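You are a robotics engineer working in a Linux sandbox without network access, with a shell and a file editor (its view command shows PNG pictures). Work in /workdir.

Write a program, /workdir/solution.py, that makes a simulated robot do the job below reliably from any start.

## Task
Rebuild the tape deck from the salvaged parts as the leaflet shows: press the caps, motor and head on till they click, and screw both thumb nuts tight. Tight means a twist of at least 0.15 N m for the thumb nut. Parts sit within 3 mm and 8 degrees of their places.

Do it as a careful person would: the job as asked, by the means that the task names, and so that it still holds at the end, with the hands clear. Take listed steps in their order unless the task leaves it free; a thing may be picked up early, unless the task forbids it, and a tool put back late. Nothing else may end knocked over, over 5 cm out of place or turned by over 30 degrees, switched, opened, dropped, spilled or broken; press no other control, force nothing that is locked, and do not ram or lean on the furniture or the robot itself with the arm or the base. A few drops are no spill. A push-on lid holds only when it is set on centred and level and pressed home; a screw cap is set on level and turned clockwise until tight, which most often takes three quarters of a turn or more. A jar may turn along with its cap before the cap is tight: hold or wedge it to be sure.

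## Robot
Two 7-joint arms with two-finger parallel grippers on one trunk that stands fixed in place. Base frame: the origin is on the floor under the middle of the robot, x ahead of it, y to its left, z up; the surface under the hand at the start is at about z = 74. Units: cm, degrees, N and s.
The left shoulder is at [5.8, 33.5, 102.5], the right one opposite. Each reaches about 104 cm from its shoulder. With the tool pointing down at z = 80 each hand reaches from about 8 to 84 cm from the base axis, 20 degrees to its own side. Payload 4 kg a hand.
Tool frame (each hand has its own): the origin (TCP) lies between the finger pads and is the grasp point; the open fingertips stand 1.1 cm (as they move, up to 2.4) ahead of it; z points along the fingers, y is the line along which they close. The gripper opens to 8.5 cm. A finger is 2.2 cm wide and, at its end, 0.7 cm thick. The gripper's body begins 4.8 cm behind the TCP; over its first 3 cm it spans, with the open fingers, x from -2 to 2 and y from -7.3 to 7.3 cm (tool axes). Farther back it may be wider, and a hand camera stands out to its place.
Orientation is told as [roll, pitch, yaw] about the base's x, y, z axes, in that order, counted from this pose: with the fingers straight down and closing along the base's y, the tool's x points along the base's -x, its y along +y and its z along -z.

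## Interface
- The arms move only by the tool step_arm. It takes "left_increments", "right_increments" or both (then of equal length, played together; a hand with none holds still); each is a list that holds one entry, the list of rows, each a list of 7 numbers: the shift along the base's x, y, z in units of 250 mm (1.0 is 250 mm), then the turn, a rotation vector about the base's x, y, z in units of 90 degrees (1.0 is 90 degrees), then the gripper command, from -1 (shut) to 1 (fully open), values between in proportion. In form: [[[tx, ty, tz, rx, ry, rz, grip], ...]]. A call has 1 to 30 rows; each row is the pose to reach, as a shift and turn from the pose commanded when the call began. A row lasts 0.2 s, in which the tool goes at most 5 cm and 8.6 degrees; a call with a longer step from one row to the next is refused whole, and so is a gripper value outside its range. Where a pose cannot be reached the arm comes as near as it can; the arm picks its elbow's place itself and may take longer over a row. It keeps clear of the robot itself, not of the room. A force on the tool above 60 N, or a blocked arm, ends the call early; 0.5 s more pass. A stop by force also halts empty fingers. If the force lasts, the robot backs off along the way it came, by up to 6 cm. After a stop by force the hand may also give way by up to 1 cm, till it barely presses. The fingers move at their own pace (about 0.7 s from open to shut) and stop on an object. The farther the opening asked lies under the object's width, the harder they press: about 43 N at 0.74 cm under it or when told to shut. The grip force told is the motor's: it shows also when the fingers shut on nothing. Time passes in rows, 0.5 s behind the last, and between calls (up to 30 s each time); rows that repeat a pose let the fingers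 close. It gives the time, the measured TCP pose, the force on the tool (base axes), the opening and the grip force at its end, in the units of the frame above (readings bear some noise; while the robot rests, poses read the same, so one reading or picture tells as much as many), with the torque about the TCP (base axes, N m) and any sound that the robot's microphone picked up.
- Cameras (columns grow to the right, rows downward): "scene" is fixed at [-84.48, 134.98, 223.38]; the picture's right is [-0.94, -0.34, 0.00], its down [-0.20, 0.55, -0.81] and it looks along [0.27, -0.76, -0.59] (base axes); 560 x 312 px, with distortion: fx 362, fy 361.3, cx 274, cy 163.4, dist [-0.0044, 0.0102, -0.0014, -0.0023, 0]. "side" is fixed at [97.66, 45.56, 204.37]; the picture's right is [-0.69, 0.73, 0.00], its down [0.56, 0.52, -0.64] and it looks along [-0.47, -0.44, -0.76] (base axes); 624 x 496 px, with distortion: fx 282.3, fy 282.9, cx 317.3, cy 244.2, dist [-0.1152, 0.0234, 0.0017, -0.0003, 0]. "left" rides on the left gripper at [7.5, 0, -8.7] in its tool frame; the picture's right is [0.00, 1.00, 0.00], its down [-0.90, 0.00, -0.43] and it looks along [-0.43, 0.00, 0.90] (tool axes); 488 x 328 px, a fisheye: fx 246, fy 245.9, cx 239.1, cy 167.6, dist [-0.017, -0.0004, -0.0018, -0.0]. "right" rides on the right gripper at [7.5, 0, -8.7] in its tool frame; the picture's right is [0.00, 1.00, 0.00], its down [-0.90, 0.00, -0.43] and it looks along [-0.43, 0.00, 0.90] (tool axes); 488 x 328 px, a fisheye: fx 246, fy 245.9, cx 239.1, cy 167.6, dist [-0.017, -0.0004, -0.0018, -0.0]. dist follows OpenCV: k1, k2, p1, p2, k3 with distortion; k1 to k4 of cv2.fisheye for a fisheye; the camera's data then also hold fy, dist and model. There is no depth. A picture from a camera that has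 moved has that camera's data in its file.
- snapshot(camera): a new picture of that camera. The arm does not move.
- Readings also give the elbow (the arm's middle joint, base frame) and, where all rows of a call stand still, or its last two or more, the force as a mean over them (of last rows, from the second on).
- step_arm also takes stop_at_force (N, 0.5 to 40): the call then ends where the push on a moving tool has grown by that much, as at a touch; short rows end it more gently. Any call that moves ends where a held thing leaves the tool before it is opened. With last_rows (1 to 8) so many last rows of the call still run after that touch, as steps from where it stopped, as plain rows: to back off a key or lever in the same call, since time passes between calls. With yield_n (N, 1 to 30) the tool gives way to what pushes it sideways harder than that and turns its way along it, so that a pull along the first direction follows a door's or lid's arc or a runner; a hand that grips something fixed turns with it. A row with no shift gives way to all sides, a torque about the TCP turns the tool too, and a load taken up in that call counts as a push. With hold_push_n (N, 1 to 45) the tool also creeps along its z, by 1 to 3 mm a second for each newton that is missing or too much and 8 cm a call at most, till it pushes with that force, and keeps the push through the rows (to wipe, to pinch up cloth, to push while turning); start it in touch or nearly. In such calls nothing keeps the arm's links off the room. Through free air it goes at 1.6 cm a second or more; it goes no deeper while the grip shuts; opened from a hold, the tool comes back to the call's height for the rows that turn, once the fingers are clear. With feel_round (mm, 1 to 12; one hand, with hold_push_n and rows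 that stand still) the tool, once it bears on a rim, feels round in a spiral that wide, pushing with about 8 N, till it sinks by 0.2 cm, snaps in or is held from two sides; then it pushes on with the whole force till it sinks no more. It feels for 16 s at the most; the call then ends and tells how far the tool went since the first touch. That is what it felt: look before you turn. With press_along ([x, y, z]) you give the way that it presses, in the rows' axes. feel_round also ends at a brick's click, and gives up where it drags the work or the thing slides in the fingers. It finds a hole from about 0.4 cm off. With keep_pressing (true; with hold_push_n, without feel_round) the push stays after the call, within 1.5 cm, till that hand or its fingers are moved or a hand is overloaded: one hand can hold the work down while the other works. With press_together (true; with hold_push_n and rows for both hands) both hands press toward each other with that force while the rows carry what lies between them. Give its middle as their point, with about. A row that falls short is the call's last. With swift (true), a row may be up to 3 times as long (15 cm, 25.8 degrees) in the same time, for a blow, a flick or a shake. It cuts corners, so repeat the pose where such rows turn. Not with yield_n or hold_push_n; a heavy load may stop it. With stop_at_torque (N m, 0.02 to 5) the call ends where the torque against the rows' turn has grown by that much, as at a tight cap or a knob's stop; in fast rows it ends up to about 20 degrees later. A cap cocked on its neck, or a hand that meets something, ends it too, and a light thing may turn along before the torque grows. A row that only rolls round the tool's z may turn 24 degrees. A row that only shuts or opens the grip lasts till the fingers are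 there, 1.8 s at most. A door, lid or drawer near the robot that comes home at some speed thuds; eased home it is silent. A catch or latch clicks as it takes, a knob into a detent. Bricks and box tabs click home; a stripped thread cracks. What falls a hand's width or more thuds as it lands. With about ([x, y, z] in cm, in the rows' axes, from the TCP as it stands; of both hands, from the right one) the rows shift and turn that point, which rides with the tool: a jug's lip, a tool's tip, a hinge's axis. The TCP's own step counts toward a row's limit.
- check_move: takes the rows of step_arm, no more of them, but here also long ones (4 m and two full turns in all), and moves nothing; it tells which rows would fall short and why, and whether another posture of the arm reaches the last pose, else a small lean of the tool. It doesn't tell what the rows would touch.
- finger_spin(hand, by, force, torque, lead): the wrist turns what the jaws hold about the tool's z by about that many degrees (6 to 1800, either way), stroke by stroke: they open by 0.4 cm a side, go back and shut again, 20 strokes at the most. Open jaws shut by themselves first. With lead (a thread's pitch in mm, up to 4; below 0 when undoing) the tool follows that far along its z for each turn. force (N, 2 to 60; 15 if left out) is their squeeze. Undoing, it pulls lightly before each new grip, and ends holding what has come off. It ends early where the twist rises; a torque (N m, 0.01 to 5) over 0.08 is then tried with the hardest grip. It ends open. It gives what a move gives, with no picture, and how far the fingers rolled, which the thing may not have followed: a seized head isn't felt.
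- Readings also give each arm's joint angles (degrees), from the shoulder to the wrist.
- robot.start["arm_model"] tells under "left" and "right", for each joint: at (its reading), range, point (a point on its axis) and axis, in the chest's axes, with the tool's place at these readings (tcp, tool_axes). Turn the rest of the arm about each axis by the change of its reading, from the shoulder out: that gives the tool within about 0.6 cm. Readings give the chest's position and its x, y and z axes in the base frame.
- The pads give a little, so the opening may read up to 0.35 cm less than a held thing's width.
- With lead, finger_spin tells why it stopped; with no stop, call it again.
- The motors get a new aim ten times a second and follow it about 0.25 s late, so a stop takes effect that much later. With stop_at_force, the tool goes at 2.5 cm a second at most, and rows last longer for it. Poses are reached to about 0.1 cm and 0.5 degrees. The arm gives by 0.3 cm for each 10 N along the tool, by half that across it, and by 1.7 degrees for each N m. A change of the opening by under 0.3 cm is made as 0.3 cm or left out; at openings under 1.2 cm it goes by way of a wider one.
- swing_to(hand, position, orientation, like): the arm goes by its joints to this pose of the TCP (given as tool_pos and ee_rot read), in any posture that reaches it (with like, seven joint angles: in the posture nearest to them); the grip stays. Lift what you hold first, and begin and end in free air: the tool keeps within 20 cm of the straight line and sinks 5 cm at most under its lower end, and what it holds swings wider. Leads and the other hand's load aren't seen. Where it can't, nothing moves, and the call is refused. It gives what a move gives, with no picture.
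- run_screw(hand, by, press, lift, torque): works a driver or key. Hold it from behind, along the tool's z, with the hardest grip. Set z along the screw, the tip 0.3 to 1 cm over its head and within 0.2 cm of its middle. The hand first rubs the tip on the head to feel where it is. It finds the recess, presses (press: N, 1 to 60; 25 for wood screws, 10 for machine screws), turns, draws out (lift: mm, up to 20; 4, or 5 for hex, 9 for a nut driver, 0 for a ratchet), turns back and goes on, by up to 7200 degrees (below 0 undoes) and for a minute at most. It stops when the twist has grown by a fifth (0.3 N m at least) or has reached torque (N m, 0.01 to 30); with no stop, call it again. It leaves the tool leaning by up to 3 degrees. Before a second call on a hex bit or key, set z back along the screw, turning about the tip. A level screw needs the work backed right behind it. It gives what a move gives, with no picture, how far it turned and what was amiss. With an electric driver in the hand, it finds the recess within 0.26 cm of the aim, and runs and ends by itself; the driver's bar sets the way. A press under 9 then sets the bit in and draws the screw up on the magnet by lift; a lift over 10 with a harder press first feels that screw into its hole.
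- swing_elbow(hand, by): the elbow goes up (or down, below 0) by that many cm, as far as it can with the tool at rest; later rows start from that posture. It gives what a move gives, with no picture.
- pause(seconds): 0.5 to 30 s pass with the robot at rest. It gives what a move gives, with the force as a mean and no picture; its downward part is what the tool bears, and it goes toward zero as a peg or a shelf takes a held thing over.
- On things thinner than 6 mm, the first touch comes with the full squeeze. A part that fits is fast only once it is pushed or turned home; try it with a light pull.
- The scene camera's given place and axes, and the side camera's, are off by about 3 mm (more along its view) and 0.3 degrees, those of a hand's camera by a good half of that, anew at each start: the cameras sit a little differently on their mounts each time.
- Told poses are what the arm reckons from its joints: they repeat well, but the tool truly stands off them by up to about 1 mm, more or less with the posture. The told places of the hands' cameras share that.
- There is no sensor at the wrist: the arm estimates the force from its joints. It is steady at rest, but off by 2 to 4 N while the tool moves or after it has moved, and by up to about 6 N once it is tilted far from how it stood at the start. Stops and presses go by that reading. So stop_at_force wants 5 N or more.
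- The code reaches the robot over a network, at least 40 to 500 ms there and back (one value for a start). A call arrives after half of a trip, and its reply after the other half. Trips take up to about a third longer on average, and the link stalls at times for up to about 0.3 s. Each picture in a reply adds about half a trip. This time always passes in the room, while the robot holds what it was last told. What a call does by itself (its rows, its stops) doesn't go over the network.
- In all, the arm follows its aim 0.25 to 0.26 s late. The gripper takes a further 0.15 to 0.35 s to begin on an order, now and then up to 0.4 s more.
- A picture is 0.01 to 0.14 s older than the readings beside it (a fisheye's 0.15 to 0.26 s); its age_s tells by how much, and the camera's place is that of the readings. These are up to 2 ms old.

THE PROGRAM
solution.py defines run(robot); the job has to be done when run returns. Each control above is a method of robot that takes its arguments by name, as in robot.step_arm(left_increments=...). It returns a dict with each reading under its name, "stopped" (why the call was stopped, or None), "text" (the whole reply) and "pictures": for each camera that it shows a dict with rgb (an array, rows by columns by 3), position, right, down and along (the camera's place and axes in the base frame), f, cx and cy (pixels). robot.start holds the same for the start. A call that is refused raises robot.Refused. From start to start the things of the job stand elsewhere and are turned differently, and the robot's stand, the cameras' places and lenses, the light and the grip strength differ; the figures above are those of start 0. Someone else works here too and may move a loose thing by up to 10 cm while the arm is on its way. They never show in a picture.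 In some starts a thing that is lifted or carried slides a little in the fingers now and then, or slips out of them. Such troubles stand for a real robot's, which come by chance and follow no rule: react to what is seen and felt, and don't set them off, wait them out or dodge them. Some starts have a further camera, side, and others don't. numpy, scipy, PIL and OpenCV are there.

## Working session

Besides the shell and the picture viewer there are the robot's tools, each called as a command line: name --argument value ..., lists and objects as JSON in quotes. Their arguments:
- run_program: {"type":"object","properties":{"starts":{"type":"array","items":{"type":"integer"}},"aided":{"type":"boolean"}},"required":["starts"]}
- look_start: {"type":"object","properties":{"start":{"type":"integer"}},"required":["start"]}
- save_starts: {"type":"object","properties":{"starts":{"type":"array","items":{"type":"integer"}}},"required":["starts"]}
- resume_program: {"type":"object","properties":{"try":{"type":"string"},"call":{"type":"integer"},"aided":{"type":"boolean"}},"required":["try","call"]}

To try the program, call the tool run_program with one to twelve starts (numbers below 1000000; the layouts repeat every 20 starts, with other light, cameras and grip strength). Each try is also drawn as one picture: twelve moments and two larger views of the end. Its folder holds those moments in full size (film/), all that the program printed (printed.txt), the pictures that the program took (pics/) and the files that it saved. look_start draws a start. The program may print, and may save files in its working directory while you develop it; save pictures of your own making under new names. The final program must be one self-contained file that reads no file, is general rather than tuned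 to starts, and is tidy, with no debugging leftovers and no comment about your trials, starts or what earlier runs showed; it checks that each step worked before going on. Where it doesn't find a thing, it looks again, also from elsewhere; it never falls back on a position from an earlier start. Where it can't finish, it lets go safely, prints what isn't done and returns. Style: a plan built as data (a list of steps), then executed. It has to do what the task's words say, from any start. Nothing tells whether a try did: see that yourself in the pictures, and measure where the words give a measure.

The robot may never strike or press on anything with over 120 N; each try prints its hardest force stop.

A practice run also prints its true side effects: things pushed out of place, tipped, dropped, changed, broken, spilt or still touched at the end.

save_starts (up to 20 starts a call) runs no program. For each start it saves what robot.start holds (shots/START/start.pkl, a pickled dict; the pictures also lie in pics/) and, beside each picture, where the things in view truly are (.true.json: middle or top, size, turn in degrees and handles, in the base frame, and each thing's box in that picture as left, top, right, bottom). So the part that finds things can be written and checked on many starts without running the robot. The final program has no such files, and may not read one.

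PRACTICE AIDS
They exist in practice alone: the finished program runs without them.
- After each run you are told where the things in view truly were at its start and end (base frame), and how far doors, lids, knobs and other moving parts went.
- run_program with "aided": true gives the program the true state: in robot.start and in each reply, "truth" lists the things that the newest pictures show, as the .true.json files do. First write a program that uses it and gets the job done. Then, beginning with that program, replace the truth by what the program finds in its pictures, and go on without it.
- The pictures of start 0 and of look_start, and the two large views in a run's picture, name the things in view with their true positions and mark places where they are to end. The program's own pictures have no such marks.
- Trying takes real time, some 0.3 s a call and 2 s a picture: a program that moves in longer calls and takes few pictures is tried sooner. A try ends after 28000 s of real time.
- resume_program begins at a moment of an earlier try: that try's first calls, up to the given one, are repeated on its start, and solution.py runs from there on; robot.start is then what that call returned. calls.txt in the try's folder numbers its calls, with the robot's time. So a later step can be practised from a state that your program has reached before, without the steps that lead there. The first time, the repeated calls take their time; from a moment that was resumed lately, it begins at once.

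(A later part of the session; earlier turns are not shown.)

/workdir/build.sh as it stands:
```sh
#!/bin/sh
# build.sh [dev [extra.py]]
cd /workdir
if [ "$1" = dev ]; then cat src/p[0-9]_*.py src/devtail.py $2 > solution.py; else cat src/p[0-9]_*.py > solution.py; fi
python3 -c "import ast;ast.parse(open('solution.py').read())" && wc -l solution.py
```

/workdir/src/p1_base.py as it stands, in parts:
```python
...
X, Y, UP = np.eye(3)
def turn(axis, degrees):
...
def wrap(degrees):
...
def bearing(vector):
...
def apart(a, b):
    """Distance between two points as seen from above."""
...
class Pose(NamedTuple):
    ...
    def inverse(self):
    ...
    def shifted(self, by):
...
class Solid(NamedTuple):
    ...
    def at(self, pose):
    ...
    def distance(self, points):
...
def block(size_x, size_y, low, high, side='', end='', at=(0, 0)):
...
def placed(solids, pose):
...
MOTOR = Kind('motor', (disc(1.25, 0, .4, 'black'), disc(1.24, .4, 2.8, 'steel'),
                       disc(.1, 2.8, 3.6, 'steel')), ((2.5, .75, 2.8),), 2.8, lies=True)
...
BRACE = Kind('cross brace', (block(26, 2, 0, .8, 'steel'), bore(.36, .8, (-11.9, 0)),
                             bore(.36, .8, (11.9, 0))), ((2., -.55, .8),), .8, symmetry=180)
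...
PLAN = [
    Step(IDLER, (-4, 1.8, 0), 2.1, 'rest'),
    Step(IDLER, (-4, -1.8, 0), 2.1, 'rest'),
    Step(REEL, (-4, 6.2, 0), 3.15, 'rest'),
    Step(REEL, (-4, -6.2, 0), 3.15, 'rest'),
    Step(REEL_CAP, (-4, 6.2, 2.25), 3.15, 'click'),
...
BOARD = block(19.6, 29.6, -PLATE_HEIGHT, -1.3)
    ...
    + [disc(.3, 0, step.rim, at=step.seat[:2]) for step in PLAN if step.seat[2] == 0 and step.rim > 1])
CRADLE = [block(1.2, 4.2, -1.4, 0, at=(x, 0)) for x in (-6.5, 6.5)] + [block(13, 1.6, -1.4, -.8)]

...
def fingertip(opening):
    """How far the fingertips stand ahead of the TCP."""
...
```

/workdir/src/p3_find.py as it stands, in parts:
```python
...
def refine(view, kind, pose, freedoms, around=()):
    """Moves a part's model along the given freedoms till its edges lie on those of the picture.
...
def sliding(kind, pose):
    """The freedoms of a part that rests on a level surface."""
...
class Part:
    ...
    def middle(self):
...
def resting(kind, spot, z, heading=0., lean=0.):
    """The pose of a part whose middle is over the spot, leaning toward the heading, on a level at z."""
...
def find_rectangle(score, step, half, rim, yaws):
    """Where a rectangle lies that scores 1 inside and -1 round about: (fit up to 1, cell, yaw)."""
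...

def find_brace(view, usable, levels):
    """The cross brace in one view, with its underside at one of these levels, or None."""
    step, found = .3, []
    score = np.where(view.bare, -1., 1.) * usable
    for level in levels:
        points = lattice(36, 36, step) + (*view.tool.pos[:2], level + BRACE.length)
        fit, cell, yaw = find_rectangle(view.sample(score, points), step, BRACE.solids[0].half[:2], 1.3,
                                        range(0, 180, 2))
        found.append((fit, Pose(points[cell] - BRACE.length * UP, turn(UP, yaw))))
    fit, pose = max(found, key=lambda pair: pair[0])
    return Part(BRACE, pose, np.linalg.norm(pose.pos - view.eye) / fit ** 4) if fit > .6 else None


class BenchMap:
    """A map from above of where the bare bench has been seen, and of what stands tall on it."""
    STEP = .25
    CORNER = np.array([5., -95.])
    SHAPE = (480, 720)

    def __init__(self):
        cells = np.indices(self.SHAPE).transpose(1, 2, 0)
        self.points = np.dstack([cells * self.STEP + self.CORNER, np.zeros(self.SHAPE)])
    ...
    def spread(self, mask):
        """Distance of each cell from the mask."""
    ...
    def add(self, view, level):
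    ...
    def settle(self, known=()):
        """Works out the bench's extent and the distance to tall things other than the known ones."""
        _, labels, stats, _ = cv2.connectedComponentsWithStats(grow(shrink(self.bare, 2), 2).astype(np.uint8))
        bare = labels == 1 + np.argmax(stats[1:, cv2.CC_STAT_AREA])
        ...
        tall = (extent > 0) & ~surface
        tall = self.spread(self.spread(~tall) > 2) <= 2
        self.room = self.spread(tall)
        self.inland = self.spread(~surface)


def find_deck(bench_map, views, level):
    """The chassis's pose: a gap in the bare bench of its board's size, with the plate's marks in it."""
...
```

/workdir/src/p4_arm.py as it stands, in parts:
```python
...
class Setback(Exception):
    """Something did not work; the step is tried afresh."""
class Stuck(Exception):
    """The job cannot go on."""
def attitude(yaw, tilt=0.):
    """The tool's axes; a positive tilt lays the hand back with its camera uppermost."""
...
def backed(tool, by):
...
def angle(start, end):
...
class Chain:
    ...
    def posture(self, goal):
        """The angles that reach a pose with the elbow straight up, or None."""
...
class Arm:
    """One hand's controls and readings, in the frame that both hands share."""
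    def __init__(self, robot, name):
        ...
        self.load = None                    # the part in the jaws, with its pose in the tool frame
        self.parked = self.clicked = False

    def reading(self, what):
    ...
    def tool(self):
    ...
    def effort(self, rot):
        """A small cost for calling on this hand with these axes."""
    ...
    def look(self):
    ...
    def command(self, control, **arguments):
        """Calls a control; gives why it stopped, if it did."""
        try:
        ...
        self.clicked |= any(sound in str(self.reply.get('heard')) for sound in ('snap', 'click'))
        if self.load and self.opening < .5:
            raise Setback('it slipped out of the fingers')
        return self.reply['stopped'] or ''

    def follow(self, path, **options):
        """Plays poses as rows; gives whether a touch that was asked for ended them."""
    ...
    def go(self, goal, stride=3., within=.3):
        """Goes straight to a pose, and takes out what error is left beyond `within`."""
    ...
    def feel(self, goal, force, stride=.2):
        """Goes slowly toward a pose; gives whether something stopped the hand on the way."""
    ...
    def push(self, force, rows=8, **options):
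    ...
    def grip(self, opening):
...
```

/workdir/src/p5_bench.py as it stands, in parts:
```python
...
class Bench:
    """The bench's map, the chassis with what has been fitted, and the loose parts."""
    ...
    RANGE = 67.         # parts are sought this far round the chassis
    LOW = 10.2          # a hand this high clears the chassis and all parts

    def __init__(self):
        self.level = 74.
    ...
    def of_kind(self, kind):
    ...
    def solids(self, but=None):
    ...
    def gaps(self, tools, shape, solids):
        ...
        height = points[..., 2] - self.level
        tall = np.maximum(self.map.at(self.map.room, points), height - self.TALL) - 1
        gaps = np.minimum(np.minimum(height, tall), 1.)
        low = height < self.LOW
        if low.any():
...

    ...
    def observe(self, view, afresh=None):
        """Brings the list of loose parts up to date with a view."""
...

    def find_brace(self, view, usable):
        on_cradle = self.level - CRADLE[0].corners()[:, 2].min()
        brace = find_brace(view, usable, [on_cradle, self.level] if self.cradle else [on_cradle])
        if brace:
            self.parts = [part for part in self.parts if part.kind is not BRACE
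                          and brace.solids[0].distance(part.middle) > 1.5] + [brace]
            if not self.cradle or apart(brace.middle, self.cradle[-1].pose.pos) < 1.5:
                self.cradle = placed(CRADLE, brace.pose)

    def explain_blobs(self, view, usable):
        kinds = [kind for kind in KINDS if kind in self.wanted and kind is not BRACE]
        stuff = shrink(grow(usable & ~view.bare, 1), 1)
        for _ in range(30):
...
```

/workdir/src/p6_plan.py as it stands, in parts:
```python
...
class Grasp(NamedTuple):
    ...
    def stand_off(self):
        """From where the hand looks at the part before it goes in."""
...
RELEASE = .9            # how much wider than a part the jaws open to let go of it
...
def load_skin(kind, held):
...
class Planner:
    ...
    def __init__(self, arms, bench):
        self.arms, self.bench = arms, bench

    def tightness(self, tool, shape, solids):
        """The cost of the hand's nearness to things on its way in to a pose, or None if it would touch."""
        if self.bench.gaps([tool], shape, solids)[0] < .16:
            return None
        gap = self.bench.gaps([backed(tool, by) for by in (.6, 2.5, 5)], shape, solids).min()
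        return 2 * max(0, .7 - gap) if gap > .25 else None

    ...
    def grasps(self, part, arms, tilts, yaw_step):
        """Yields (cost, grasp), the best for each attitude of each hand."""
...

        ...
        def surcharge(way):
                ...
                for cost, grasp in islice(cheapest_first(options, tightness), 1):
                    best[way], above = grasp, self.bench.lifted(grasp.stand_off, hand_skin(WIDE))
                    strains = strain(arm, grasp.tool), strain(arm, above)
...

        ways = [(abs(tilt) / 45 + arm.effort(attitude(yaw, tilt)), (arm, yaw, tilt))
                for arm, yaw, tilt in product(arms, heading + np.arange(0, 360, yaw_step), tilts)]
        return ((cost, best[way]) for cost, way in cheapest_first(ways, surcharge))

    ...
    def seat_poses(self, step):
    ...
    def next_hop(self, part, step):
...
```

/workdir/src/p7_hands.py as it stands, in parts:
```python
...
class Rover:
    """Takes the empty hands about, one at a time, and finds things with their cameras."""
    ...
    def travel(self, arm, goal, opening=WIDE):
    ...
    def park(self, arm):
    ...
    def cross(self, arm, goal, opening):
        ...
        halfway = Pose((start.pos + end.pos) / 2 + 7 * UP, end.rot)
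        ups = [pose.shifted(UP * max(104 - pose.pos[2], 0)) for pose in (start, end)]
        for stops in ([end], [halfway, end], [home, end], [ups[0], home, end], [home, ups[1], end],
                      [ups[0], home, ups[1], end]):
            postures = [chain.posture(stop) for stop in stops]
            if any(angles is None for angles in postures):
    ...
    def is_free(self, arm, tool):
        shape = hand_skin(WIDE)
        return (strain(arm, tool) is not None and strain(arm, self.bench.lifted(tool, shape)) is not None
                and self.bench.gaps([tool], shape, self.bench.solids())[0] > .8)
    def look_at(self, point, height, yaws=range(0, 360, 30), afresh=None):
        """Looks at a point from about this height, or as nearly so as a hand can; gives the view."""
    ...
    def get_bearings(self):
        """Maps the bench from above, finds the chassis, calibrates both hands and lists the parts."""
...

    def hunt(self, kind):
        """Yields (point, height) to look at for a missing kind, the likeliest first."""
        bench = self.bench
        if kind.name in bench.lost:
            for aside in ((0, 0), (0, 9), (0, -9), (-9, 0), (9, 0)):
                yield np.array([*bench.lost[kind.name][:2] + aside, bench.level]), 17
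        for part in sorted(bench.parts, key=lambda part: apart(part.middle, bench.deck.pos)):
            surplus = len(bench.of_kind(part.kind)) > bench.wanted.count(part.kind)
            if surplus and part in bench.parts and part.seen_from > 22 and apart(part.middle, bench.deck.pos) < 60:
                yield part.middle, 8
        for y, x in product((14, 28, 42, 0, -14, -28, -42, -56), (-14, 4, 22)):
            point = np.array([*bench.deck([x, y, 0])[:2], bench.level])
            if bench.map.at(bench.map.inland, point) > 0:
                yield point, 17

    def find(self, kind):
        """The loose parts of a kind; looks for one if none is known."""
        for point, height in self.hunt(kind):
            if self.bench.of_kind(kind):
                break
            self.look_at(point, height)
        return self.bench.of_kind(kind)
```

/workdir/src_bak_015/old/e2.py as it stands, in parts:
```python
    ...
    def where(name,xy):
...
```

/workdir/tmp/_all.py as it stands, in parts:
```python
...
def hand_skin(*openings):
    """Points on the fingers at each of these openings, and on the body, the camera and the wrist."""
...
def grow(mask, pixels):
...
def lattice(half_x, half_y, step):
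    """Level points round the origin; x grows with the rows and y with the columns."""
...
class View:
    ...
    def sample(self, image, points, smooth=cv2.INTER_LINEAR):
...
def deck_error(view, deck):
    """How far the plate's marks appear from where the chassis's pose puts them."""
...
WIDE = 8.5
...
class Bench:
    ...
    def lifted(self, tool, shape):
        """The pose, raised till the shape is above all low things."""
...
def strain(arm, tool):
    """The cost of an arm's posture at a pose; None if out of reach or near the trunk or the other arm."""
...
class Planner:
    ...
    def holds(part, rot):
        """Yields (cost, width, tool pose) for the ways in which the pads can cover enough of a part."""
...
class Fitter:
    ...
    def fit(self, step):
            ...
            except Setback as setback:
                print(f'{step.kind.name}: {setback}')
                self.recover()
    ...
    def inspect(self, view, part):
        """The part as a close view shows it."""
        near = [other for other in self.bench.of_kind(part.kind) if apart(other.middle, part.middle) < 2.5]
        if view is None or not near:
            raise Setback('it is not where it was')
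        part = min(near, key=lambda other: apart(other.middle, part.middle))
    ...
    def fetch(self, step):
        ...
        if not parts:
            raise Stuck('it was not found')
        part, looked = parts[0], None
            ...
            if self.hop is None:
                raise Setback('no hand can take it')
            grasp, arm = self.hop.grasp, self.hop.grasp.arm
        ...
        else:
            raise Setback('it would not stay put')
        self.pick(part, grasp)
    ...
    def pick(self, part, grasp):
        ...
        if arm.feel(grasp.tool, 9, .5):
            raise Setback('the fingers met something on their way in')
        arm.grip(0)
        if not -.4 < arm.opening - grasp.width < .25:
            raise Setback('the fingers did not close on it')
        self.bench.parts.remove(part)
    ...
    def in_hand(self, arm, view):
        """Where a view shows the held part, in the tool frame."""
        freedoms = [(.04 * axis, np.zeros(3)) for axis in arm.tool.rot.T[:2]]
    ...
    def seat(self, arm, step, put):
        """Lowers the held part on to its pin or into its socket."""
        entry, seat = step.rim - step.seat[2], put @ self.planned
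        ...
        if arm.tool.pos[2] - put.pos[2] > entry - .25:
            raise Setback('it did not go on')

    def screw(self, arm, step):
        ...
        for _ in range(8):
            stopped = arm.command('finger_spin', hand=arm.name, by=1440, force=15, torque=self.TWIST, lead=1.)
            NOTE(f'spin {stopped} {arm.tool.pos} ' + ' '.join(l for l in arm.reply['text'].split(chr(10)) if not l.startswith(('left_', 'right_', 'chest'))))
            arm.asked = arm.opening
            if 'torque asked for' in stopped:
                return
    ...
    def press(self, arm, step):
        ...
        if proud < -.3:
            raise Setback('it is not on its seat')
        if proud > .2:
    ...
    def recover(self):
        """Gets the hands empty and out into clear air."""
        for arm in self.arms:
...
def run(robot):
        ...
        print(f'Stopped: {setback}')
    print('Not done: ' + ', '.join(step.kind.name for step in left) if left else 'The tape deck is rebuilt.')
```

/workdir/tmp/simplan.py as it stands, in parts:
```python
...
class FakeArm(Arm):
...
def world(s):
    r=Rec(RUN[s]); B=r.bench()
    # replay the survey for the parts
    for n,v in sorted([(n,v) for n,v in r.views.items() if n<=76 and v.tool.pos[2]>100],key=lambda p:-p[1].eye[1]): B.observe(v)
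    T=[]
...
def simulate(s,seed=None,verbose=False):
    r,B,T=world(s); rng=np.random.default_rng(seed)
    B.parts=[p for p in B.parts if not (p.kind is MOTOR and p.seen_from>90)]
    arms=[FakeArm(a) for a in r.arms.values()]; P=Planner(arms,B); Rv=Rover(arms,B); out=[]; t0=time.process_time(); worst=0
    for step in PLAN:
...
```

View /workdir/tmp/v0.png

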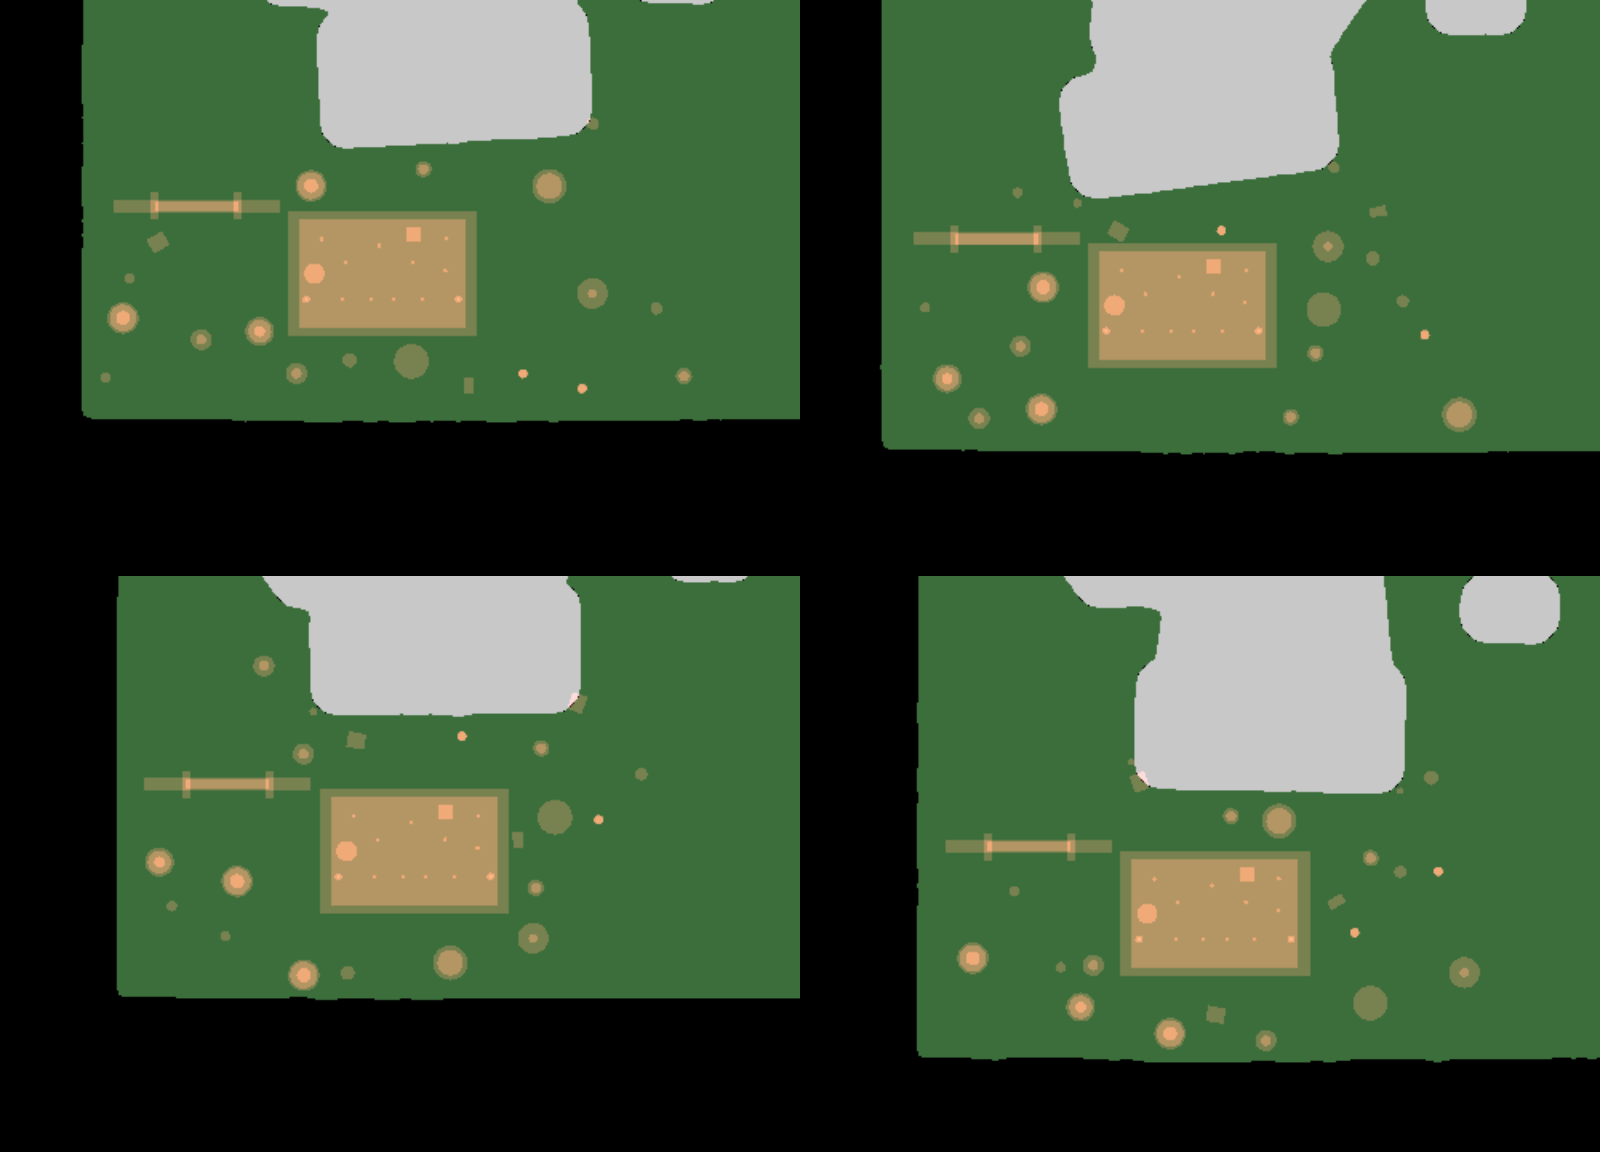

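```bash
cd /workdir && python3 - <<'EOF'
p='/workdir/src/p3_find.py'; s=open(p).read()
s=s.replace("""        tall = self.spread(self.spread(~tall) > 2) <= 2
        self.room = self.spread(tall)
        self.inland = self.spread(~surface)
""","""        tall = self.spread(self.spread(~tall) > 2) <= 2
        for _ in range(10):                         # gives the corners back
            tall |= grow(tall, 1) & ~self.bare
        self.room = self.spread(tall)
        self.inland = self.spread(~surface | tall)
""")
a=s.index("def find_brace(view"); b=s.index("class BenchMap")
s=s[:a]+'''def find_brace(view, usable, level):
    """The cross brace in one view, with its underside at this level, or None."""
    step = .3
    points = lattice(36, 36, step) + (*view.tool.pos[:2], level + BRACE.length)
    score = view.sample(np.where(view.bare, -1., 1.) * usable, points)
    fit, cell, yaw = find_rectangle(score, step, BRACE.solids[0].half[:2], 1.3, range(0, 180, 2))
    pose = Pose(points[cell] - BRACE.length * UP, turn(UP, yaw))
    return Part(BRACE, pose, np.linalg.norm(pose.pos - view.eye) / fit) if fit > .6 else None


'''+s[b:]
open(p,'w').write(s)

p='/workdir/src/p5_bench.py'; s=open(p).read()
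s=s.replace("""    LOW = 10.2          # a hand this high clears the chassis and all parts
""","""    LOW = 10.2          # a hand this high clears the chassis and all parts
    RAKE = .4           # the leaflet, behind the chassis, leans back by at least this much
""")
s=s.replace("""        tall = np.maximum(self.map.at(self.map.room, points), height - self.TALL) - 1
        gaps = np.minimum(np.minimum(height, tall), 1.)
""","""        room = self.map.at(self.map.room, points)
        if self.deck and room.min() < 2:
            raked = self.map.at(self.map.room, points - self.RAKE * height[..., None] * self.deck.rot[:, 0])
            room = np.maximum(room, raked * (np.abs(self.deck.inverse()(points)[..., 1]) < 33))
        gaps = np.minimum(np.minimum(height, np.maximum(room, height - self.TALL) - 1), 1.)
""")
a=s.index("    def find_brace(self"); b=s.index("    def explain_blobs")
s=s[:a]+'''    def find_brace(self, view, usable):
        """Looks for the brace on its cradle and, if it shows elsewhere, on the bench."""
        brace = find_brace(view, usable, self.level + CRADLE_HEIGHT)
        if brace and (not self.cradle or apart(brace.middle, self.cradle[-1].pose.pos) < 2):
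            self.cradle = placed(CRADLE, brace.pose)
        elif brace and any(brace.solids[0].distance(rest.pose.pos + UP) > 1 for rest in self.cradle):
            brace = find_brace(view, usable, self.level)
        if brace:
            self.parts = [part for part in self.parts if part.kind is not BRACE
                          and brace.solids[0].distance(part.middle) > 1.5] + [brace]

'''+s[b:]
open(p,'w').write(s)

p='/workdir/src/p1_base.py'; s=open(p).read()
s=s.replace("""CRADLE = [block(1.2, 4.2, -1.4, 0, at=(x, 0)) for x in (-6.5, 6.5)] + [block(13, 1.6, -1.4, -.8)]""",
"""CRADLE_HEIGHT = 1.4     # the brace comes lying on a cradle
CRADLE = ([block(1.2, 4.2, -CRADLE_HEIGHT, 0, at=(x, 0)) for x in (-6.5, 6.5)]
          + [block(13, 1.6, -CRADLE_HEIGHT, -.8)])""")
open(p,'w').write(s)

p='/workdir/src/p7_hands.py'; s=open(p).read()
s=s.replace("""        for stops in ([end], [halfway, end], [home, end], [ups[0], home, end], [home, ups[1], end],
                      [ups[0], home, ups[1], end]):
            postures""","""        ways = ([[]] + [[pose] for pose in (up, start.shifted(-9 * X))] for up in ups[:1]), 0
        for stops in WAYS:
            postures""") if False else s
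a=s.index("        ups = [pose.shifted"); b=s.index("            postures = [chain.posture(stop)")
s=s[:a]+'''        leave, arrive = ([[], [pose.shifted(-9 * X)], [pose.shifted(UP * max(104 - pose.pos[2], 0))]]
                         for pose in (start, end))
        for stops in sorted((a + b + c + [end] for a, b, c in product(leave, ([], [halfway], [home]), arrive)), key=len):
'''+s[b:]
a=s.index("    def hunt(self")
s=s[:a]+'''    def hunt(self, kind):
        """Yields (point, height) to look at for a missing kind, the likeliest first."""
        bench = self.bench
        if kind.name in bench.lost:
            for aside in ((0, 0), (0, 9), (0, -9), (-9, 0), (9, 0)):
                yield np.array([*bench.lost[kind.name][:2] + aside, bench.level]), 17
        for part in sorted(bench.parts, key=lambda part: (part.kind is not kind, apart(part.middle, bench.deck.pos))):
            doubtful = part.kind is kind or len(bench.of_kind(part.kind)) > bench.wanted.count(part.kind)
            if doubtful and part in bench.parts and part.seen_from > 22 and apart(part.middle, bench.deck.pos) < 60:
                yield part.middle, 8
        for y, x in product((14, 28, 42, 0, -14, -28, -42, -56), (-14, 4, 22)):
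            point = np.array([*bench.deck([x, y, 0])[:2], bench.level])
            if bench.map.at(bench.map.inland, point) > 0:
                yield point, 17

    def find(self, kind):
        """The loose parts of a kind that have been seen well; looks for one if there is none."""
        for point, height in self.hunt(kind):
            if any(part.seen_from < 75 for part in self.bench.of_kind(kind)):
                break
            self.look_at(point, height)
        return [part for part in self.bench.of_kind(kind) if part.seen_from < 75]
'''
open(p,'w').write(s)

p='/workdir/src/p6_plan.py'; s=open(p).read()
s=s.replace("""        self.arms, self.bench = arms, bench

    def tightness""","""        self.arms, self.bench = arms, bench
        self.failed = []                    # grasps that led to a setback

    def mistrust(self, arm, part, rot):
        return 1.5 * sum(grasp.arm is arm and angle(grasp.tool.rot, rot) < 40
                         and apart(grasp.tool(grasp.held.pos), part.pose.pos) < 2 for grasp in self.failed)

    def tightness""")
s=s.replace("""        ways = [(abs(tilt) / 45 + arm.effort(attitude(yaw, tilt)), (arm, yaw, tilt))
                for arm, yaw, tilt in product(arms, heading + np.arange(0, 360, yaw_step), tilts)]
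""","""        ways = [(abs(tilt) / 45 + arm.effort(attitude(yaw, tilt)) + self.mistrust(arm, part, attitude(yaw, tilt)),
                 (arm, yaw, tilt)) for arm, yaw, tilt in product(arms, heading + np.arange(0, 360, yaw_step), tilts)]
""")
open(p,'w').write(s)

p='/workdir/src/p4_arm.py'; s=open(p).read()
s=s.replace("""        if self.load and self.opening < .5:
            raise Setback('it slipped out of the fingers')
""","""        if self.load and self.opening < .5:
            self.dropped, self.load = Part(self.load.kind, self.tool @ self.load.pose), None
            raise Setback('it slipped out of the fingers')
""")
s=s.replace("""        self.parked = self.clicked = False
""","""        self.dropped = None                 # a part that has left the jaws, where it was last held
        self.parked = self.clicked = False
""")
open(p,'w').write(s)
EOF
cat > src/p8_work.py <<'EOF'


# ---------------------------------------------------------------- doing the steps

class Fitter:
    ATTEMPTS = 12       # moves of a part and fresh starts, for each step
    TWIST = .25         # N m to which a nut is tightened

    def __init__(self, robot):
        self.arms = [Arm(robot, 'left'), Arm(robot, 'right')]
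        self.bench = Bench()
        self.rover = Rover(self.arms, self.bench)
        self.planner = Planner(self.arms, self.bench)
        self.hop = None

    def fit(self, step):
        """Does one step, starting afresh after a setback."""
        for _ in range(self.ATTEMPTS):
            try:
                arm = self.fetch(step)
                for pose in self.hop.route:
                    arm.go(pose)
                if self.hop.final:
                    return self.install(arm, step)
                self.set_down(arm, self.hop.put)
            except Setback as setback:
                print(f'{step.kind.name}: {setback}')
                self.recover()
        raise Stuck('too many setbacks')

    def inspect(self, view, part):
        """The part as a close view shows it."""
        near = [other for other in self.bench.of_kind(part.kind) if apart(other.middle, part.middle) < 2.5]
        if view is None or not near:
            raise Setback('it is not where it was')
        part = min(near, key=lambda other: apart(other.middle, part.middle))
        part.pose = refine(view, part.kind, part.pose, sliding(part.kind, part.pose), self.bench.solids(but=part))
        part.seen_from = 0
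        return part

    def choose(self, step):
        """The part to take for a step; sets the hop that it is to make."""
        seat, self.hop = self.planner.seat_poses(step)[0].pos, None
        parts = sorted(self.rover.find(step.kind), key=lambda part: apart(part.middle, seat) + part.seen_from)
        if not parts:
            raise Stuck('it was not found')
        for part in parts:
            if part.kind is BRACE:
                across = bearing(part.pose.rot[:, 0]) + np.array([-90, 90])
                part = self.inspect(self.rover.look_at(part.middle, 11, across, part), part)
            self.hop = self.planner.next_hop(part, step)
            if self.hop:
                return part
        if parts[0].seen_from == 0:
            raise Stuck('no hand can take it')
        self.inspect(self.rover.look_at(parts[0].middle, 8, afresh=parts[0]), parts[0])
        return self.choose(step)

    def fetch(self, step):
        """Looks closely at a part for the step and takes hold of it; gives the arm that holds it."""
        part = self.choose(step)
        for _ in range(4):
            arm, grasp = self.hop.grasp.arm, self.hop.grasp
            self.rover.travel(arm, grasp.stand_off, grasp.opening)
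            view = arm.look()
            self.bench.observe(view, None if part.kind is BRACE else part)
            part = self.inspect(view, part)
            self.hop = self.planner.next_hop(part, step)
            if self.hop is None:
                raise Setback('it lies awkwardly')
            grasp = self.hop.grasp
            if (grasp.arm is arm and np.linalg.norm(arm.tool.pos - grasp.stand_off.pos) < 2.5
                    and angle(arm.tool.rot, grasp.tool.rot) < 32):
                self.pick(part, grasp)
                return arm
        raise Setback('it would not stay put')

    def pick(self, part, grasp):
        arm = grasp.arm
        arm.grip(grasp.opening)
        arm.go(grasp.stand_off, within=.08)
        if arm.feel(grasp.tool, 9, .5):
            raise Setback('the fingers met something on their way in')
        arm.grip(0)
        if not -.4 < arm.opening - grasp.width < .25:
            raise Setback('the fingers did not close on it')
        self.bench.parts.remove(part)
        arm.load = Part(part.kind, Pose(arm.tool.inverse()(part.pose.pos), grasp.held.rot))
        if self.hop.final and part.kind is not BRACE:
            seen = self.in_hand(arm, arm.look())
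            arm.load.pose = seen.shifted(X * (arm.load.pose.pos - seen.pos) / 2)

    def in_hand(self, arm, view):
        """Where a view shows the held part, in the tool frame."""
        freedoms = [(.04 * axis, np.zeros(3)) for axis in arm.tool.rot.T[:2]]
        return arm.tool.inverse() @ refine(view, arm.load.kind, arm.tool @ arm.load.pose, freedoms)

    def release(self, arm):
        arm.load = None
        arm.grip(max(arm.opening, self.hop.grasp.width + RELEASE))

    def set_down(self, arm, put, anyhow=False):
        """Lowers the held part on to the bench and lets go of it."""
        arm.feel(put.shifted(.8 * UP), 8, .5) or arm.feel(put.shifted(-.1 * UP), 8, .15)
        if arm.tool.pos[2] > put.pos[2] + .9 and not anyhow:
            raise Setback('something is in the way of setting it down')
        part = Part(arm.load.kind, arm.tool @ arm.load.pose, 30)
        lean = 90 * round(part.lean / 90)
        heading = bearing(part.pose.rot[:, 2]) if lean == 90 else bearing(part.pose.rot[:, 1]) - 90
        part.pose = resting(part.kind, part.middle, max(self.bench.level, part.pose.pos[2] * (part.kind is BRACE)),
                            heading, lean)
        self.release(arm)
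        self.bench.parts.append(part)
        arm.go(backed(arm.tool, 4), 1.5)

    def install(self, arm, step):
        """Seats the held part, makes it fast and checks that it is home."""
        self.seat(arm, step)
        hold, load = arm.tool, arm.load
        if step.finish == 'screw':
            self.screw(arm)
        self.release(arm)
        proud = self.press(arm, step, hold(X * load.pose.pos))
        if proud < -.3:
            arm.dropped = Part(step.kind, hold @ load.pose)
            raise Setback('it is not on its seat')
        if proud > .2 or step.finish == 'click' and not arm.clicked:
            self.take_off(arm, step, hold, load, proud)
            raise Setback('it did not go home')
        self.bench.wanted.remove(step.kind)
        self.bench.fixed = placed(step.kind.solids, self.planner.seat_poses(step)[0]) + self.bench.fixed

    def seat(self, arm, step):
        """Lowers the held part on to its pin or into its socket."""
        seat = self.hop.put @ self.hop.grasp.held
        arm.go(self.hop.put.shifted(UP * (step.entry + .6)), 1.5)
        view = arm.look()
        held = arm.load.pose
        if step.kind is not BRACE:
            slid = self.in_hand(arm, view).pos - held.pos
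            held = arm.load.pose = held.shifted(slid * (1 if abs(slid[0]) > .2 else 1 / 3, 1 / 2, 0))
        put = seat.shifted(deck_error(view, self.bench.deck)) @ held.inverse()
        arm.go(put.shifted(UP * (step.entry + .4)), within=.045)
        force = 20 if step.kind.radius > 2.6 else 8 if step.finish == 'screw' else 12
        arm.clicked = False
        arm.feel(put.shifted(-1.5 * UP), force)
        if arm.tool.pos[2] - put.pos[2] > step.entry - .25:
            arm.push(10, 3, feel_round=4)
            arm.feel(Pose(np.array([*arm.tool.pos[:2], put.pos[2] - 1.5]), arm.tool.rot), force)
        if arm.tool.pos[2] - put.pos[2] > step.entry - .25:
            raise Setback('it did not go on')

    def screw(self, arm):
        arm.load = None
        for _ in range(8):
            stopped = arm.command('finger_spin', hand=arm.name, by=1440, force=15, torque=self.TWIST, lead=1.)
            arm.asked = arm.opening
            if 'torque asked for' in stopped:
                return
        raise Stuck('it does not get tight')

    def press(self, arm, step, spot):
        """Presses the seated part with the fingertips; gives how far it then stands above its seat."""
        top = self.bench.deck(step.seat)[2] + step.kind.height + fingertip(step.kind.straddle)
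        home = Pose(np.array([*spot[:2], top]), attitude(bearing(arm.tool.rot[:, 1]) - 90))
        above = home.shifted(UP * (step.entry + .3 if arm.tool.pos[2] > self.hop.put.pos[2] + .5 else 1))
        arm.go(Pose(np.array([*arm.tool.pos[:2], above.pos[2]]), home.rot), 1.5)
        arm.grip(step.kind.straddle)
        arm.go(above, within=.08)
        arm.feel(home.shifted(-UP), 7, .12)
        for force in (20, 32, 45):
            if arm.clicked if step.finish == 'click' else arm.tool.pos[2] - top < .15:
                break
            arm.push(force)
        proud = arm.tool.pos[2] - top
        arm.go(above.shifted(UP))
        return proud

    def take_off(self, arm, step, hold, load, proud):
        """Takes hold again of a part that stands proud of its seat."""
        hold = Pose(np.array([*hold.pos[:2], self.hop.put.pos[2] + proud]), hold.rot)
        arm.grip(self.hop.grasp.width + RELEASE)
        arm.go(Pose(np.array([*hold.pos[:2], arm.tool.pos[2]]), hold.rot), within=.1)
        arm.feel(hold, 9)
        if step.finish == 'screw':
            arm.command('finger_spin', hand=arm.name, by=-1800, force=30, lead=-1.)
        arm.grip(0)
        arm.load = load

    def put_back(self, arm):
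        """Takes the held part back the way it came."""
        arm.follow([arm.tool] * 4)
        route = self.hop.route
        arm.go(arm.tool.shifted(UP * max(route[0].pos[2] - arm.tool.pos[2], 0)), 1.5)
        arm.go(route[0])
        self.set_down(arm, self.hop.grasp.tool)

    def put_down(self, arm):
        """Lowers the held part where it is, on to whatever is there."""
        lowest = (arm.tool @ arm.load.pose)(load_skin(arm.load.kind, Pose(np.zeros(3))))[:, 2].min()
        self.set_down(arm, arm.tool.shifted(UP * (self.bench.level - lowest)), anyhow=True)

    def back_out(self, arm):
        if arm.asked == 0 and arm.opening > .5:
            arm.grip(arm.opening + RELEASE)
        if arm.tool.pos[2] < self.bench.level + self.bench.LOW:
            arm.go(backed(arm.tool, 3), 1.5)

    def recover(self):
        """Gets the hands empty and out into clear air."""
        if self.hop:
            self.planner.failed.append(self.hop.grasp)
        for arm in self.arms:
            for action, loaded in ((self.put_back, True), (self.put_down, True), (self.back_out, False)):
                try:
                    if bool(arm.load) == loaded and not arm.parked:
                        action(arm)
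                except Setback as setback:
                    print(f'{arm.name} hand: {setback}')
            if arm.dropped:
                self.bench.lost[arm.dropped.kind.name] = arm.dropped.middle
                self.bench.fallen.append(arm.dropped.kind)
                arm.dropped = None

    def clear_away(self):
        self.recover()
        for arm in self.arms:
            try:
                if not arm.parked:
                    self.rover.park(arm)
            except Setback as setback:
                print(f'{arm.name} hand: {setback}')


def run(robot):
    fitter, steps = Fitter(robot), list(PLAN)
    try:
        fitter.rover.get_bearings()
        while steps:
            fitter.fit(steps[0])
            steps.pop(0)
    except (Setback, Stuck) as trouble:
        print(f'Stopped at the {steps[0].kind.name}: {trouble}')
    fitter.clear_away()
    print('Not done: ' + ', '.join(step.kind.name for step in steps) if steps else 'The tape deck is rebuilt.')
EOF
cat > src/devtail.py <<'EOF'


# ======== DEV ONLY
import pickle, time, traceback
np.set_printoptions(precision=2, suppress=True, linewidth=170)
REC = dict(calls=[], notes=[])
def NOTE(line): open('trace.txt', 'a').write(f"{len(REC['calls'])} {line}\n")
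class Spy:
    def __init__(s, r): s.r = r; s.start = r.start; s.Refused = r.Refused; REC['start'] = r.start
    def __getattr__(s, k):
        def f(**kw):
            try: L = getattr(s.r, k)(**kw)
            except s.r.Refused as e:
                NOTE(f'   REFUSED {k} {e}'); raise
            REC['calls'].append((k, kw, L))
            if k != 'snapshot':
                e = [l[:200] for l in L['text'].split('\n') if not l.startswith(('left_', 'right_', 'chest', 't:', 'stopped in row', 'stops so far', 'heard: snap')) and 'joints allow' not in l]
                if e or L['stopped'] and 'as much as was asked' not in L['stopped']: NOTE(f"   # {k} {L['stopped']} {e}")
            return L
        return f
_print = print
def print(*a): _print(f"[{len(REC['calls'])}]", *a); NOTE('!! ' + ' '.join(map(str, a)))
def ang(T): yaw = bearing(T.rot[:, 1]) - 90; z = turn(UP, -yaw) @ T.rot[:, 2]; return round(wrap(yaw)), round(np.degrees(np.arctan2(-z[0], -z[2])))
def spy_on(cls, name, after):
    old = getattr(cls, name)
    def new(*a, **k):
        t = time.process_time(); r = old(*a, **k); after(r, time.process_time() - t, *a); return r
    setattr(cls, name, new)
spy_on(Fitter, '__init__', lambda r, t, F, robot: REC.update(F=F))
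spy_on(Planner, 'next_hop', lambda h, t, P, part, step: NOTE(f"plan {part.kind.name} at {part.middle} lean {part.lean:.0f}: " + (f"{h.grasp.arm.name} {'final' if h.final else 'stage'} pick {ang(h.grasp.tool)} held {h.grasp.held.pos} open {h.grasp.opening:.1f} put {ang(h.put)} {h.put.pos} cruise {h.route[0].pos[2]:.1f}" if h else 'NONE') + f" {t:.1f}s"))
def log_hand(r, t, F, arm, view):
    NOTE(f"   in hand {r.pos - arm.load.pose.pos} from {arm.load.pose.pos} w {arm.opening}")
    REC['notes'].append(dict(tag='hand', n=len(REC['calls']), kind=arm.load.kind.name, arm=arm.name, held=tuple(arm.load.pose), seen=tuple(r)))
spy_on(Fitter, 'in_hand', log_hand)
spy_on(Fitter, 'seat', lambda r, t, F, arm, step: NOTE(f"   seated d={arm.tool.pos - F.hop.put.pos} F={arm.reading('force')} {'snap' if arm.clicked else ''}"))
spy_on(Fitter, 'press', lambda r, t, F, arm, step, spot: NOTE(f"   pressed proud={r:.2f} {'snap' if arm.clicked else ''}"))
spy_on(Arm, 'push', lambda r, t, arm, force, *a: NOTE(f"   push {force} F={arm.reading('force')} {'snap' if arm.clicked else ''}"))
spy_on(Rover, 'look_at', lambda r, t, R, point, height, *a: NOTE(f"   look_at {point} {height} {r and r.tool.pos}"))
_run = run
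def run(robot):
    t = time.time()
    try: _run(Spy(robot))
    except Exception: traceback.print_exc()
    F = REC.pop('F'); B = F.bench
    REC.update(deck=B.deck and tuple(B.deck), level=B.level, cams={a.name: (a.camera.mount, a.camera.tint, a.offset) for a in F.arms},
               parts=[(p.kind.name, p.middle, p.seen_from) for p in B.parts], room=B.map.room.astype(np.float16), inland=B.map.inland.astype(np.float16))
    pickle.dump(REC, open('rec.pkl', 'wb'))
    print('pics', sum(c[0] == 'snapshot' for c in REC['calls']), 'cpu', round(time.process_time()), 'real', round(time.time() - t))
EOF
./build.sh dev; cd tmp; python3 - <<'EOF'
s=open('simplan.py').read()
s=s.replace("""    # replay the survey for the parts
""","""    ov=[v for n,v in r.views.items() if n<=76 and v.tool.pos[2]>100]
    B.map=BenchMap()
    for v in ov: B.map.add(v,74.)
    B.map.settle([BOARD.at(B.deck)])
""")
s=s.replace("    B.parts=[p for p in B.parts if not (p.kind is MOTOR and p.seen_from>90)]\n","    extra=[(p.kind.name,p.middle[:2],round(p.seen_from)) for p in B.parts if p.seen_from>75 or len(B.of_kind(p.kind))>B.wanted.count(p.kind)]\n    if extra and seed is None: print(s,'   extra',*extra)\n")
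open('simplan.py','w').write(s)
EOF
export OMP_NUM_THREADS=1 OPENBLAS_NUM_THREADS=1; python3 -c "import dev"; (python3 simplan.py - 0 1 2 3 4 5 6 7 8 9 > a.txt 2>&1 &  python3 simplan.py - 10 11 12 14 15 16 17 18 19 > b.txt 2>&1; wait); cat a.txt b.txt
```

```text
1741 solution.py
0 None L L L L L L l^L L R rr^R R L R L rL L L rL R 21s worst 6
1 None L L L lL L lL l^L L R rr^R R L rR R R R L L L 28s worst 8
2    extra ('lower drum', array([56.57, 22.46]), 47) ('lower drum', array([ 50.92, -38.09]), 42)
2 None L L L L L L l^L MISSING cam gear R rr^R R R R R R R L R R 12s worst 2
3 None L L L lL L L l^L lL rR r^R R L L R R R L R R 21s worst 4
4 None lL L L L lL L motor:[short [55.51 26.52 78.89] -> [57.26 33.44 78.89] [-17.89  41.02 -17.56 119.56 -93.27   9.89 -41.92] [55.51 26.52 78.89] (-40, -30, 0) -> [53.21 28.44 82.08] (-40, -30, 0)]l^L L R r^R R L R R R R L R R 23s worst 5
5 None L L L L L L motor:ll^[no clear way leads there [69.48 39.72 86.22] (120, 65, 0) -> [72.15 35.1  83.42] (135, 0, 0)]L L R r^R rR R R R R R L L R 15s worst 3
6 None lL lL L L L L motor:ll^[no clear way leads there [63.48 30.35 86.17] (100, 65, 0) -> [64.41 25.1  83.37] (100, 0, 0)]L L R rr^R R rR R R R L L R rR 27s worst 4
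7 None L L L L L L ll^L L L r^R R R R R rR rR L R R 18s worst 2
8 None L L L L L L l^L L rR r^R R R R R R R L R R 14s worst 4
9 None L L L L L L l^L L R rr^R R R R R R R L R R 15s worst 3
10    extra ('reel table', array([40.84,  7.27]), 94)
10 None L lL L L L lL l^L L R rr^R R L R rL rL L L rL R 21s worst 7
11 None L L L L L L motor:NONE[68.92 15.48] lean 90 head 60 L R r^R R guide roller:[no clear way leads there [ 32.  58. 110.] (90, 0, 0) -> [68.87 -0.99 82.69] (0, 0, 0)]L R R R R L R R 15s worst 3
12 None L L L L L L ll^L L R r^R R L R rL rL rL L L R 13s worst 3
14 None L L L L L L ll^L L R l^L R L R R R R L R R 15s worst 4
15    extra ('thing', array([ 71.19, -35.16]), 99)
15 None L lL L L L L ll^L L R rr^R R R R R R R L R R 23s worst 7
16    extra ('lower drum', array([51.44, 35.29]), 45) ('lower drum', array([ 43.92, -23.43]), 38)
16 None L L L L L L l^L MISSING cam gear R l^L R R R R R R L R R 12s worst 2
17    extra ('thing', array([55.46, 23.02]), 99) ('thing', array([73.77, 14.31]), 99)
17 None L L L L L L r^R L R r^R R R R R rR rR L R R 19s worst 3
18 None L L L lL R R r^L L R l^L R R R R R R L R rR 16s worst 2
19    extra ('thing', array([70.2 , 16.81]), 99)
19 None L L L L L R l^L L R rr^R R R R R R R L R R 16s worst 5
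```

```bash
cd /workdir/tmp; cat > t1.py <<'EOF'
from simplan import *
r,B,T=world(11); arms=[FakeArm(a) for a in r.arms.values()]; P=Planner(arms,B)
m=B.of_kind(MOTOR)[0]; print(m.middle, B.deck.pos, B.map.at(B.map.room,m.middle))
m.pose=resting(MOTOR,[68.7+.16,15.2+.08],B.level,68,90)
oth=B.solids(but=m)
for yaw in (68,158,248,338):
  for tilt in (0,15,30,45,-15,-30):
    rot=attitude(yaw,tilt); H=list(P.holds(m,rot))
    if not H: continue
    g=[(B.gaps([t],hand_skin(w,w+.9),oth)[0],B.gaps([t],hand_skin(w,w+.9),[])[0]) for c,w,t in H]
    print(yaw,tilt,[None if strain(a,H[0][2]) is None else round(strain(a,H[0][2]),2) for a in arms],np.max(g,0))
a=arms[0]
for tool,goal in (((np.array([69.48,39.72,86.22]),120,65),(np.array([72.15,35.1,83.42]),135,0)),((np.array([32.,58,110]),90,0),(np.array([68.87,-.99,82.69]),0,0))):
    s=Pose(tool[0],attitude(*tool[1:])); g=Pose(goal[0],attitude(*goal[1:])); sh=hand_skin(3.)
    print(a.chain.posture(s),a.chain.posture(B.lifted(s,sh)),a.chain.posture(g),a.chain.posture(B.lifted(g,sh)),B.lifted(g,sh).pos,B.gaps([g,B.lifted(g,sh)],sh,[]))
EOF
python3 t1.py
```

```text
[68.92 15.48 75.27] [57.16  5.13 76.62] 4.6476746
68 0 [0.0, None] [-0.45 -0.45]
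68 15 [0.0, None] [-1. -1.]
68 30 [np.float64(0.03), None] [-1. -1.]
68 45 [np.float64(0.52), None] [-1. -1.]
68 -15 [0.0, np.float64(1.09)] [-0.33  0.55]
68 -30 [0.0, np.float64(0.41)] [-0.36  0.75]
158 0 [0.0, None] [-1. -1.]
158 15 [0.0, None] [0.37 0.86]
158 30 [None, np.float64(1.14)] [0.24 0.79]
158 45 [0.0, np.float64(0.73)] [0.1  0.76]
158 -15 [None, None] [-1. -1.]
158 -30 [None, None] [-1. -1.]
248 0 [0.0, None] [-0.45 -0.45]
248 15 [0.0, np.float64(1.1)] [-0.33  0.55]
248 30 [0.0, np.float64(0.41)] [-0.36  0.75]
248 45 [0.0, np.float64(0.41)] [-0.37  0.79]
248 -15 [0.0, None] [-1. -1.]
248 -30 [np.float64(0.03), None] [-1. -1.]
338 0 [None, None] [0.25 0.95]
338 15 [None, None] [-0.02  0.25]
338 30 [None, None] [-1. -1.]
338 45 [None, None] [-1. -1.]
338 -15 [np.float64(0.83), None] [0.37 0.86]
338 -30 [None, np.float64(1.14)] [0.24 0.79]
[-32.2   61.73   0.    75.64 -71.    73.29 135.05] [-32.2   61.73   0.    75.64 -71.    73.29 135.05] [-1.92 59.41  0.   48.22 -0.   72.37 46.93] [-1.92 57.83  0.   45.71 -0.   76.46 46.93] [72.15 35.1  86.57] [1. 1.]
[-44.09   6.56   0.    89.53  -0.    83.92 134.09] [-44.09   6.56   0.    89.53  -0.    83.92 134.09] [ 28.29  72.21   0.    20.88   0.    86.9  151.71] None [68.87 -0.99 86.57] [1. 1.]
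```

```bash
cd /workdir && python3 - <<'EOF'
p='/workdir/src/p6_plan.py'; s=open(p).read()
s=s.replace("self.bench.lifted(grasp.stand_off, hand_skin(WIDE))","self.bench.lifted(grasp.stand_off, hand_skin(0, WIDE)).shifted(UP / 2)")
open(p,'w').write(s)
p='/workdir/src/p7_hands.py'; s=open(p).read()
s=s.replace("""        leave, arrive = ([[], [pose.shifted(-9 * X)], [pose.shifted(UP * max(104 - pose.pos[2], 0))]]
                         for pose in (start, end))
""","""        leave, arrive = ([[]] + [[pose.shifted(by)] for by in (7 * UP, 3 * UP - 9 * X, 18 * UP)] for pose in (start, end))
""")
s=s.replace("shape = hand_skin(WIDE)\n        return (strain","shape = hand_skin(0, WIDE)\n        return (strain")
open(p,'w').write(s)
EOF
cd tmp; cat > t1.py <<'EOF'
from simplan import *
r,B,T=world(11); arms=[FakeArm(a) for a in r.arms.values()]; P=Planner(arms,B)
m=B.of_kind(MOTOR)[0]
for pose in (m.pose,resting(MOTOR,[68.7+.16,15.2+.08],B.level,68,90)):
  m.pose=pose
  for c,g in P.grasps(m,arms,(0,15,30,45,-15,-30),90):
    print(c,g.arm.name,ang(g.tool),g.held.pos,g.opening)
  h=P.next_hop(m,PLAN[6]); print(h and (ang(h.grasp.tool),h.put.pos,ang(h.put)))
EOF
python3 t1.py
```

```text
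None
3.5031707543563493 left (158, 15, 0) [-0.7   1.8   1.99] 5.1000000000000005
4.345889860863267 left (-22, -15, 0) [ 0.7  -1.8   1.99] 5.1000000000000005
5.5257388987751535 right (-22, -30, 0) [ 0.7  -1.8   1.99] 4.500000000000001
5.5289470978562525 right (158, 30, 0) [-0.7   1.8   1.99] 4.500000000000001
((158, 15, 0), array([57.31, 37.56, 77.35]), (158, 15, 0))
```

```bash
cd /workdir && ./build.sh dev
```

```text
1740 solution.py
```

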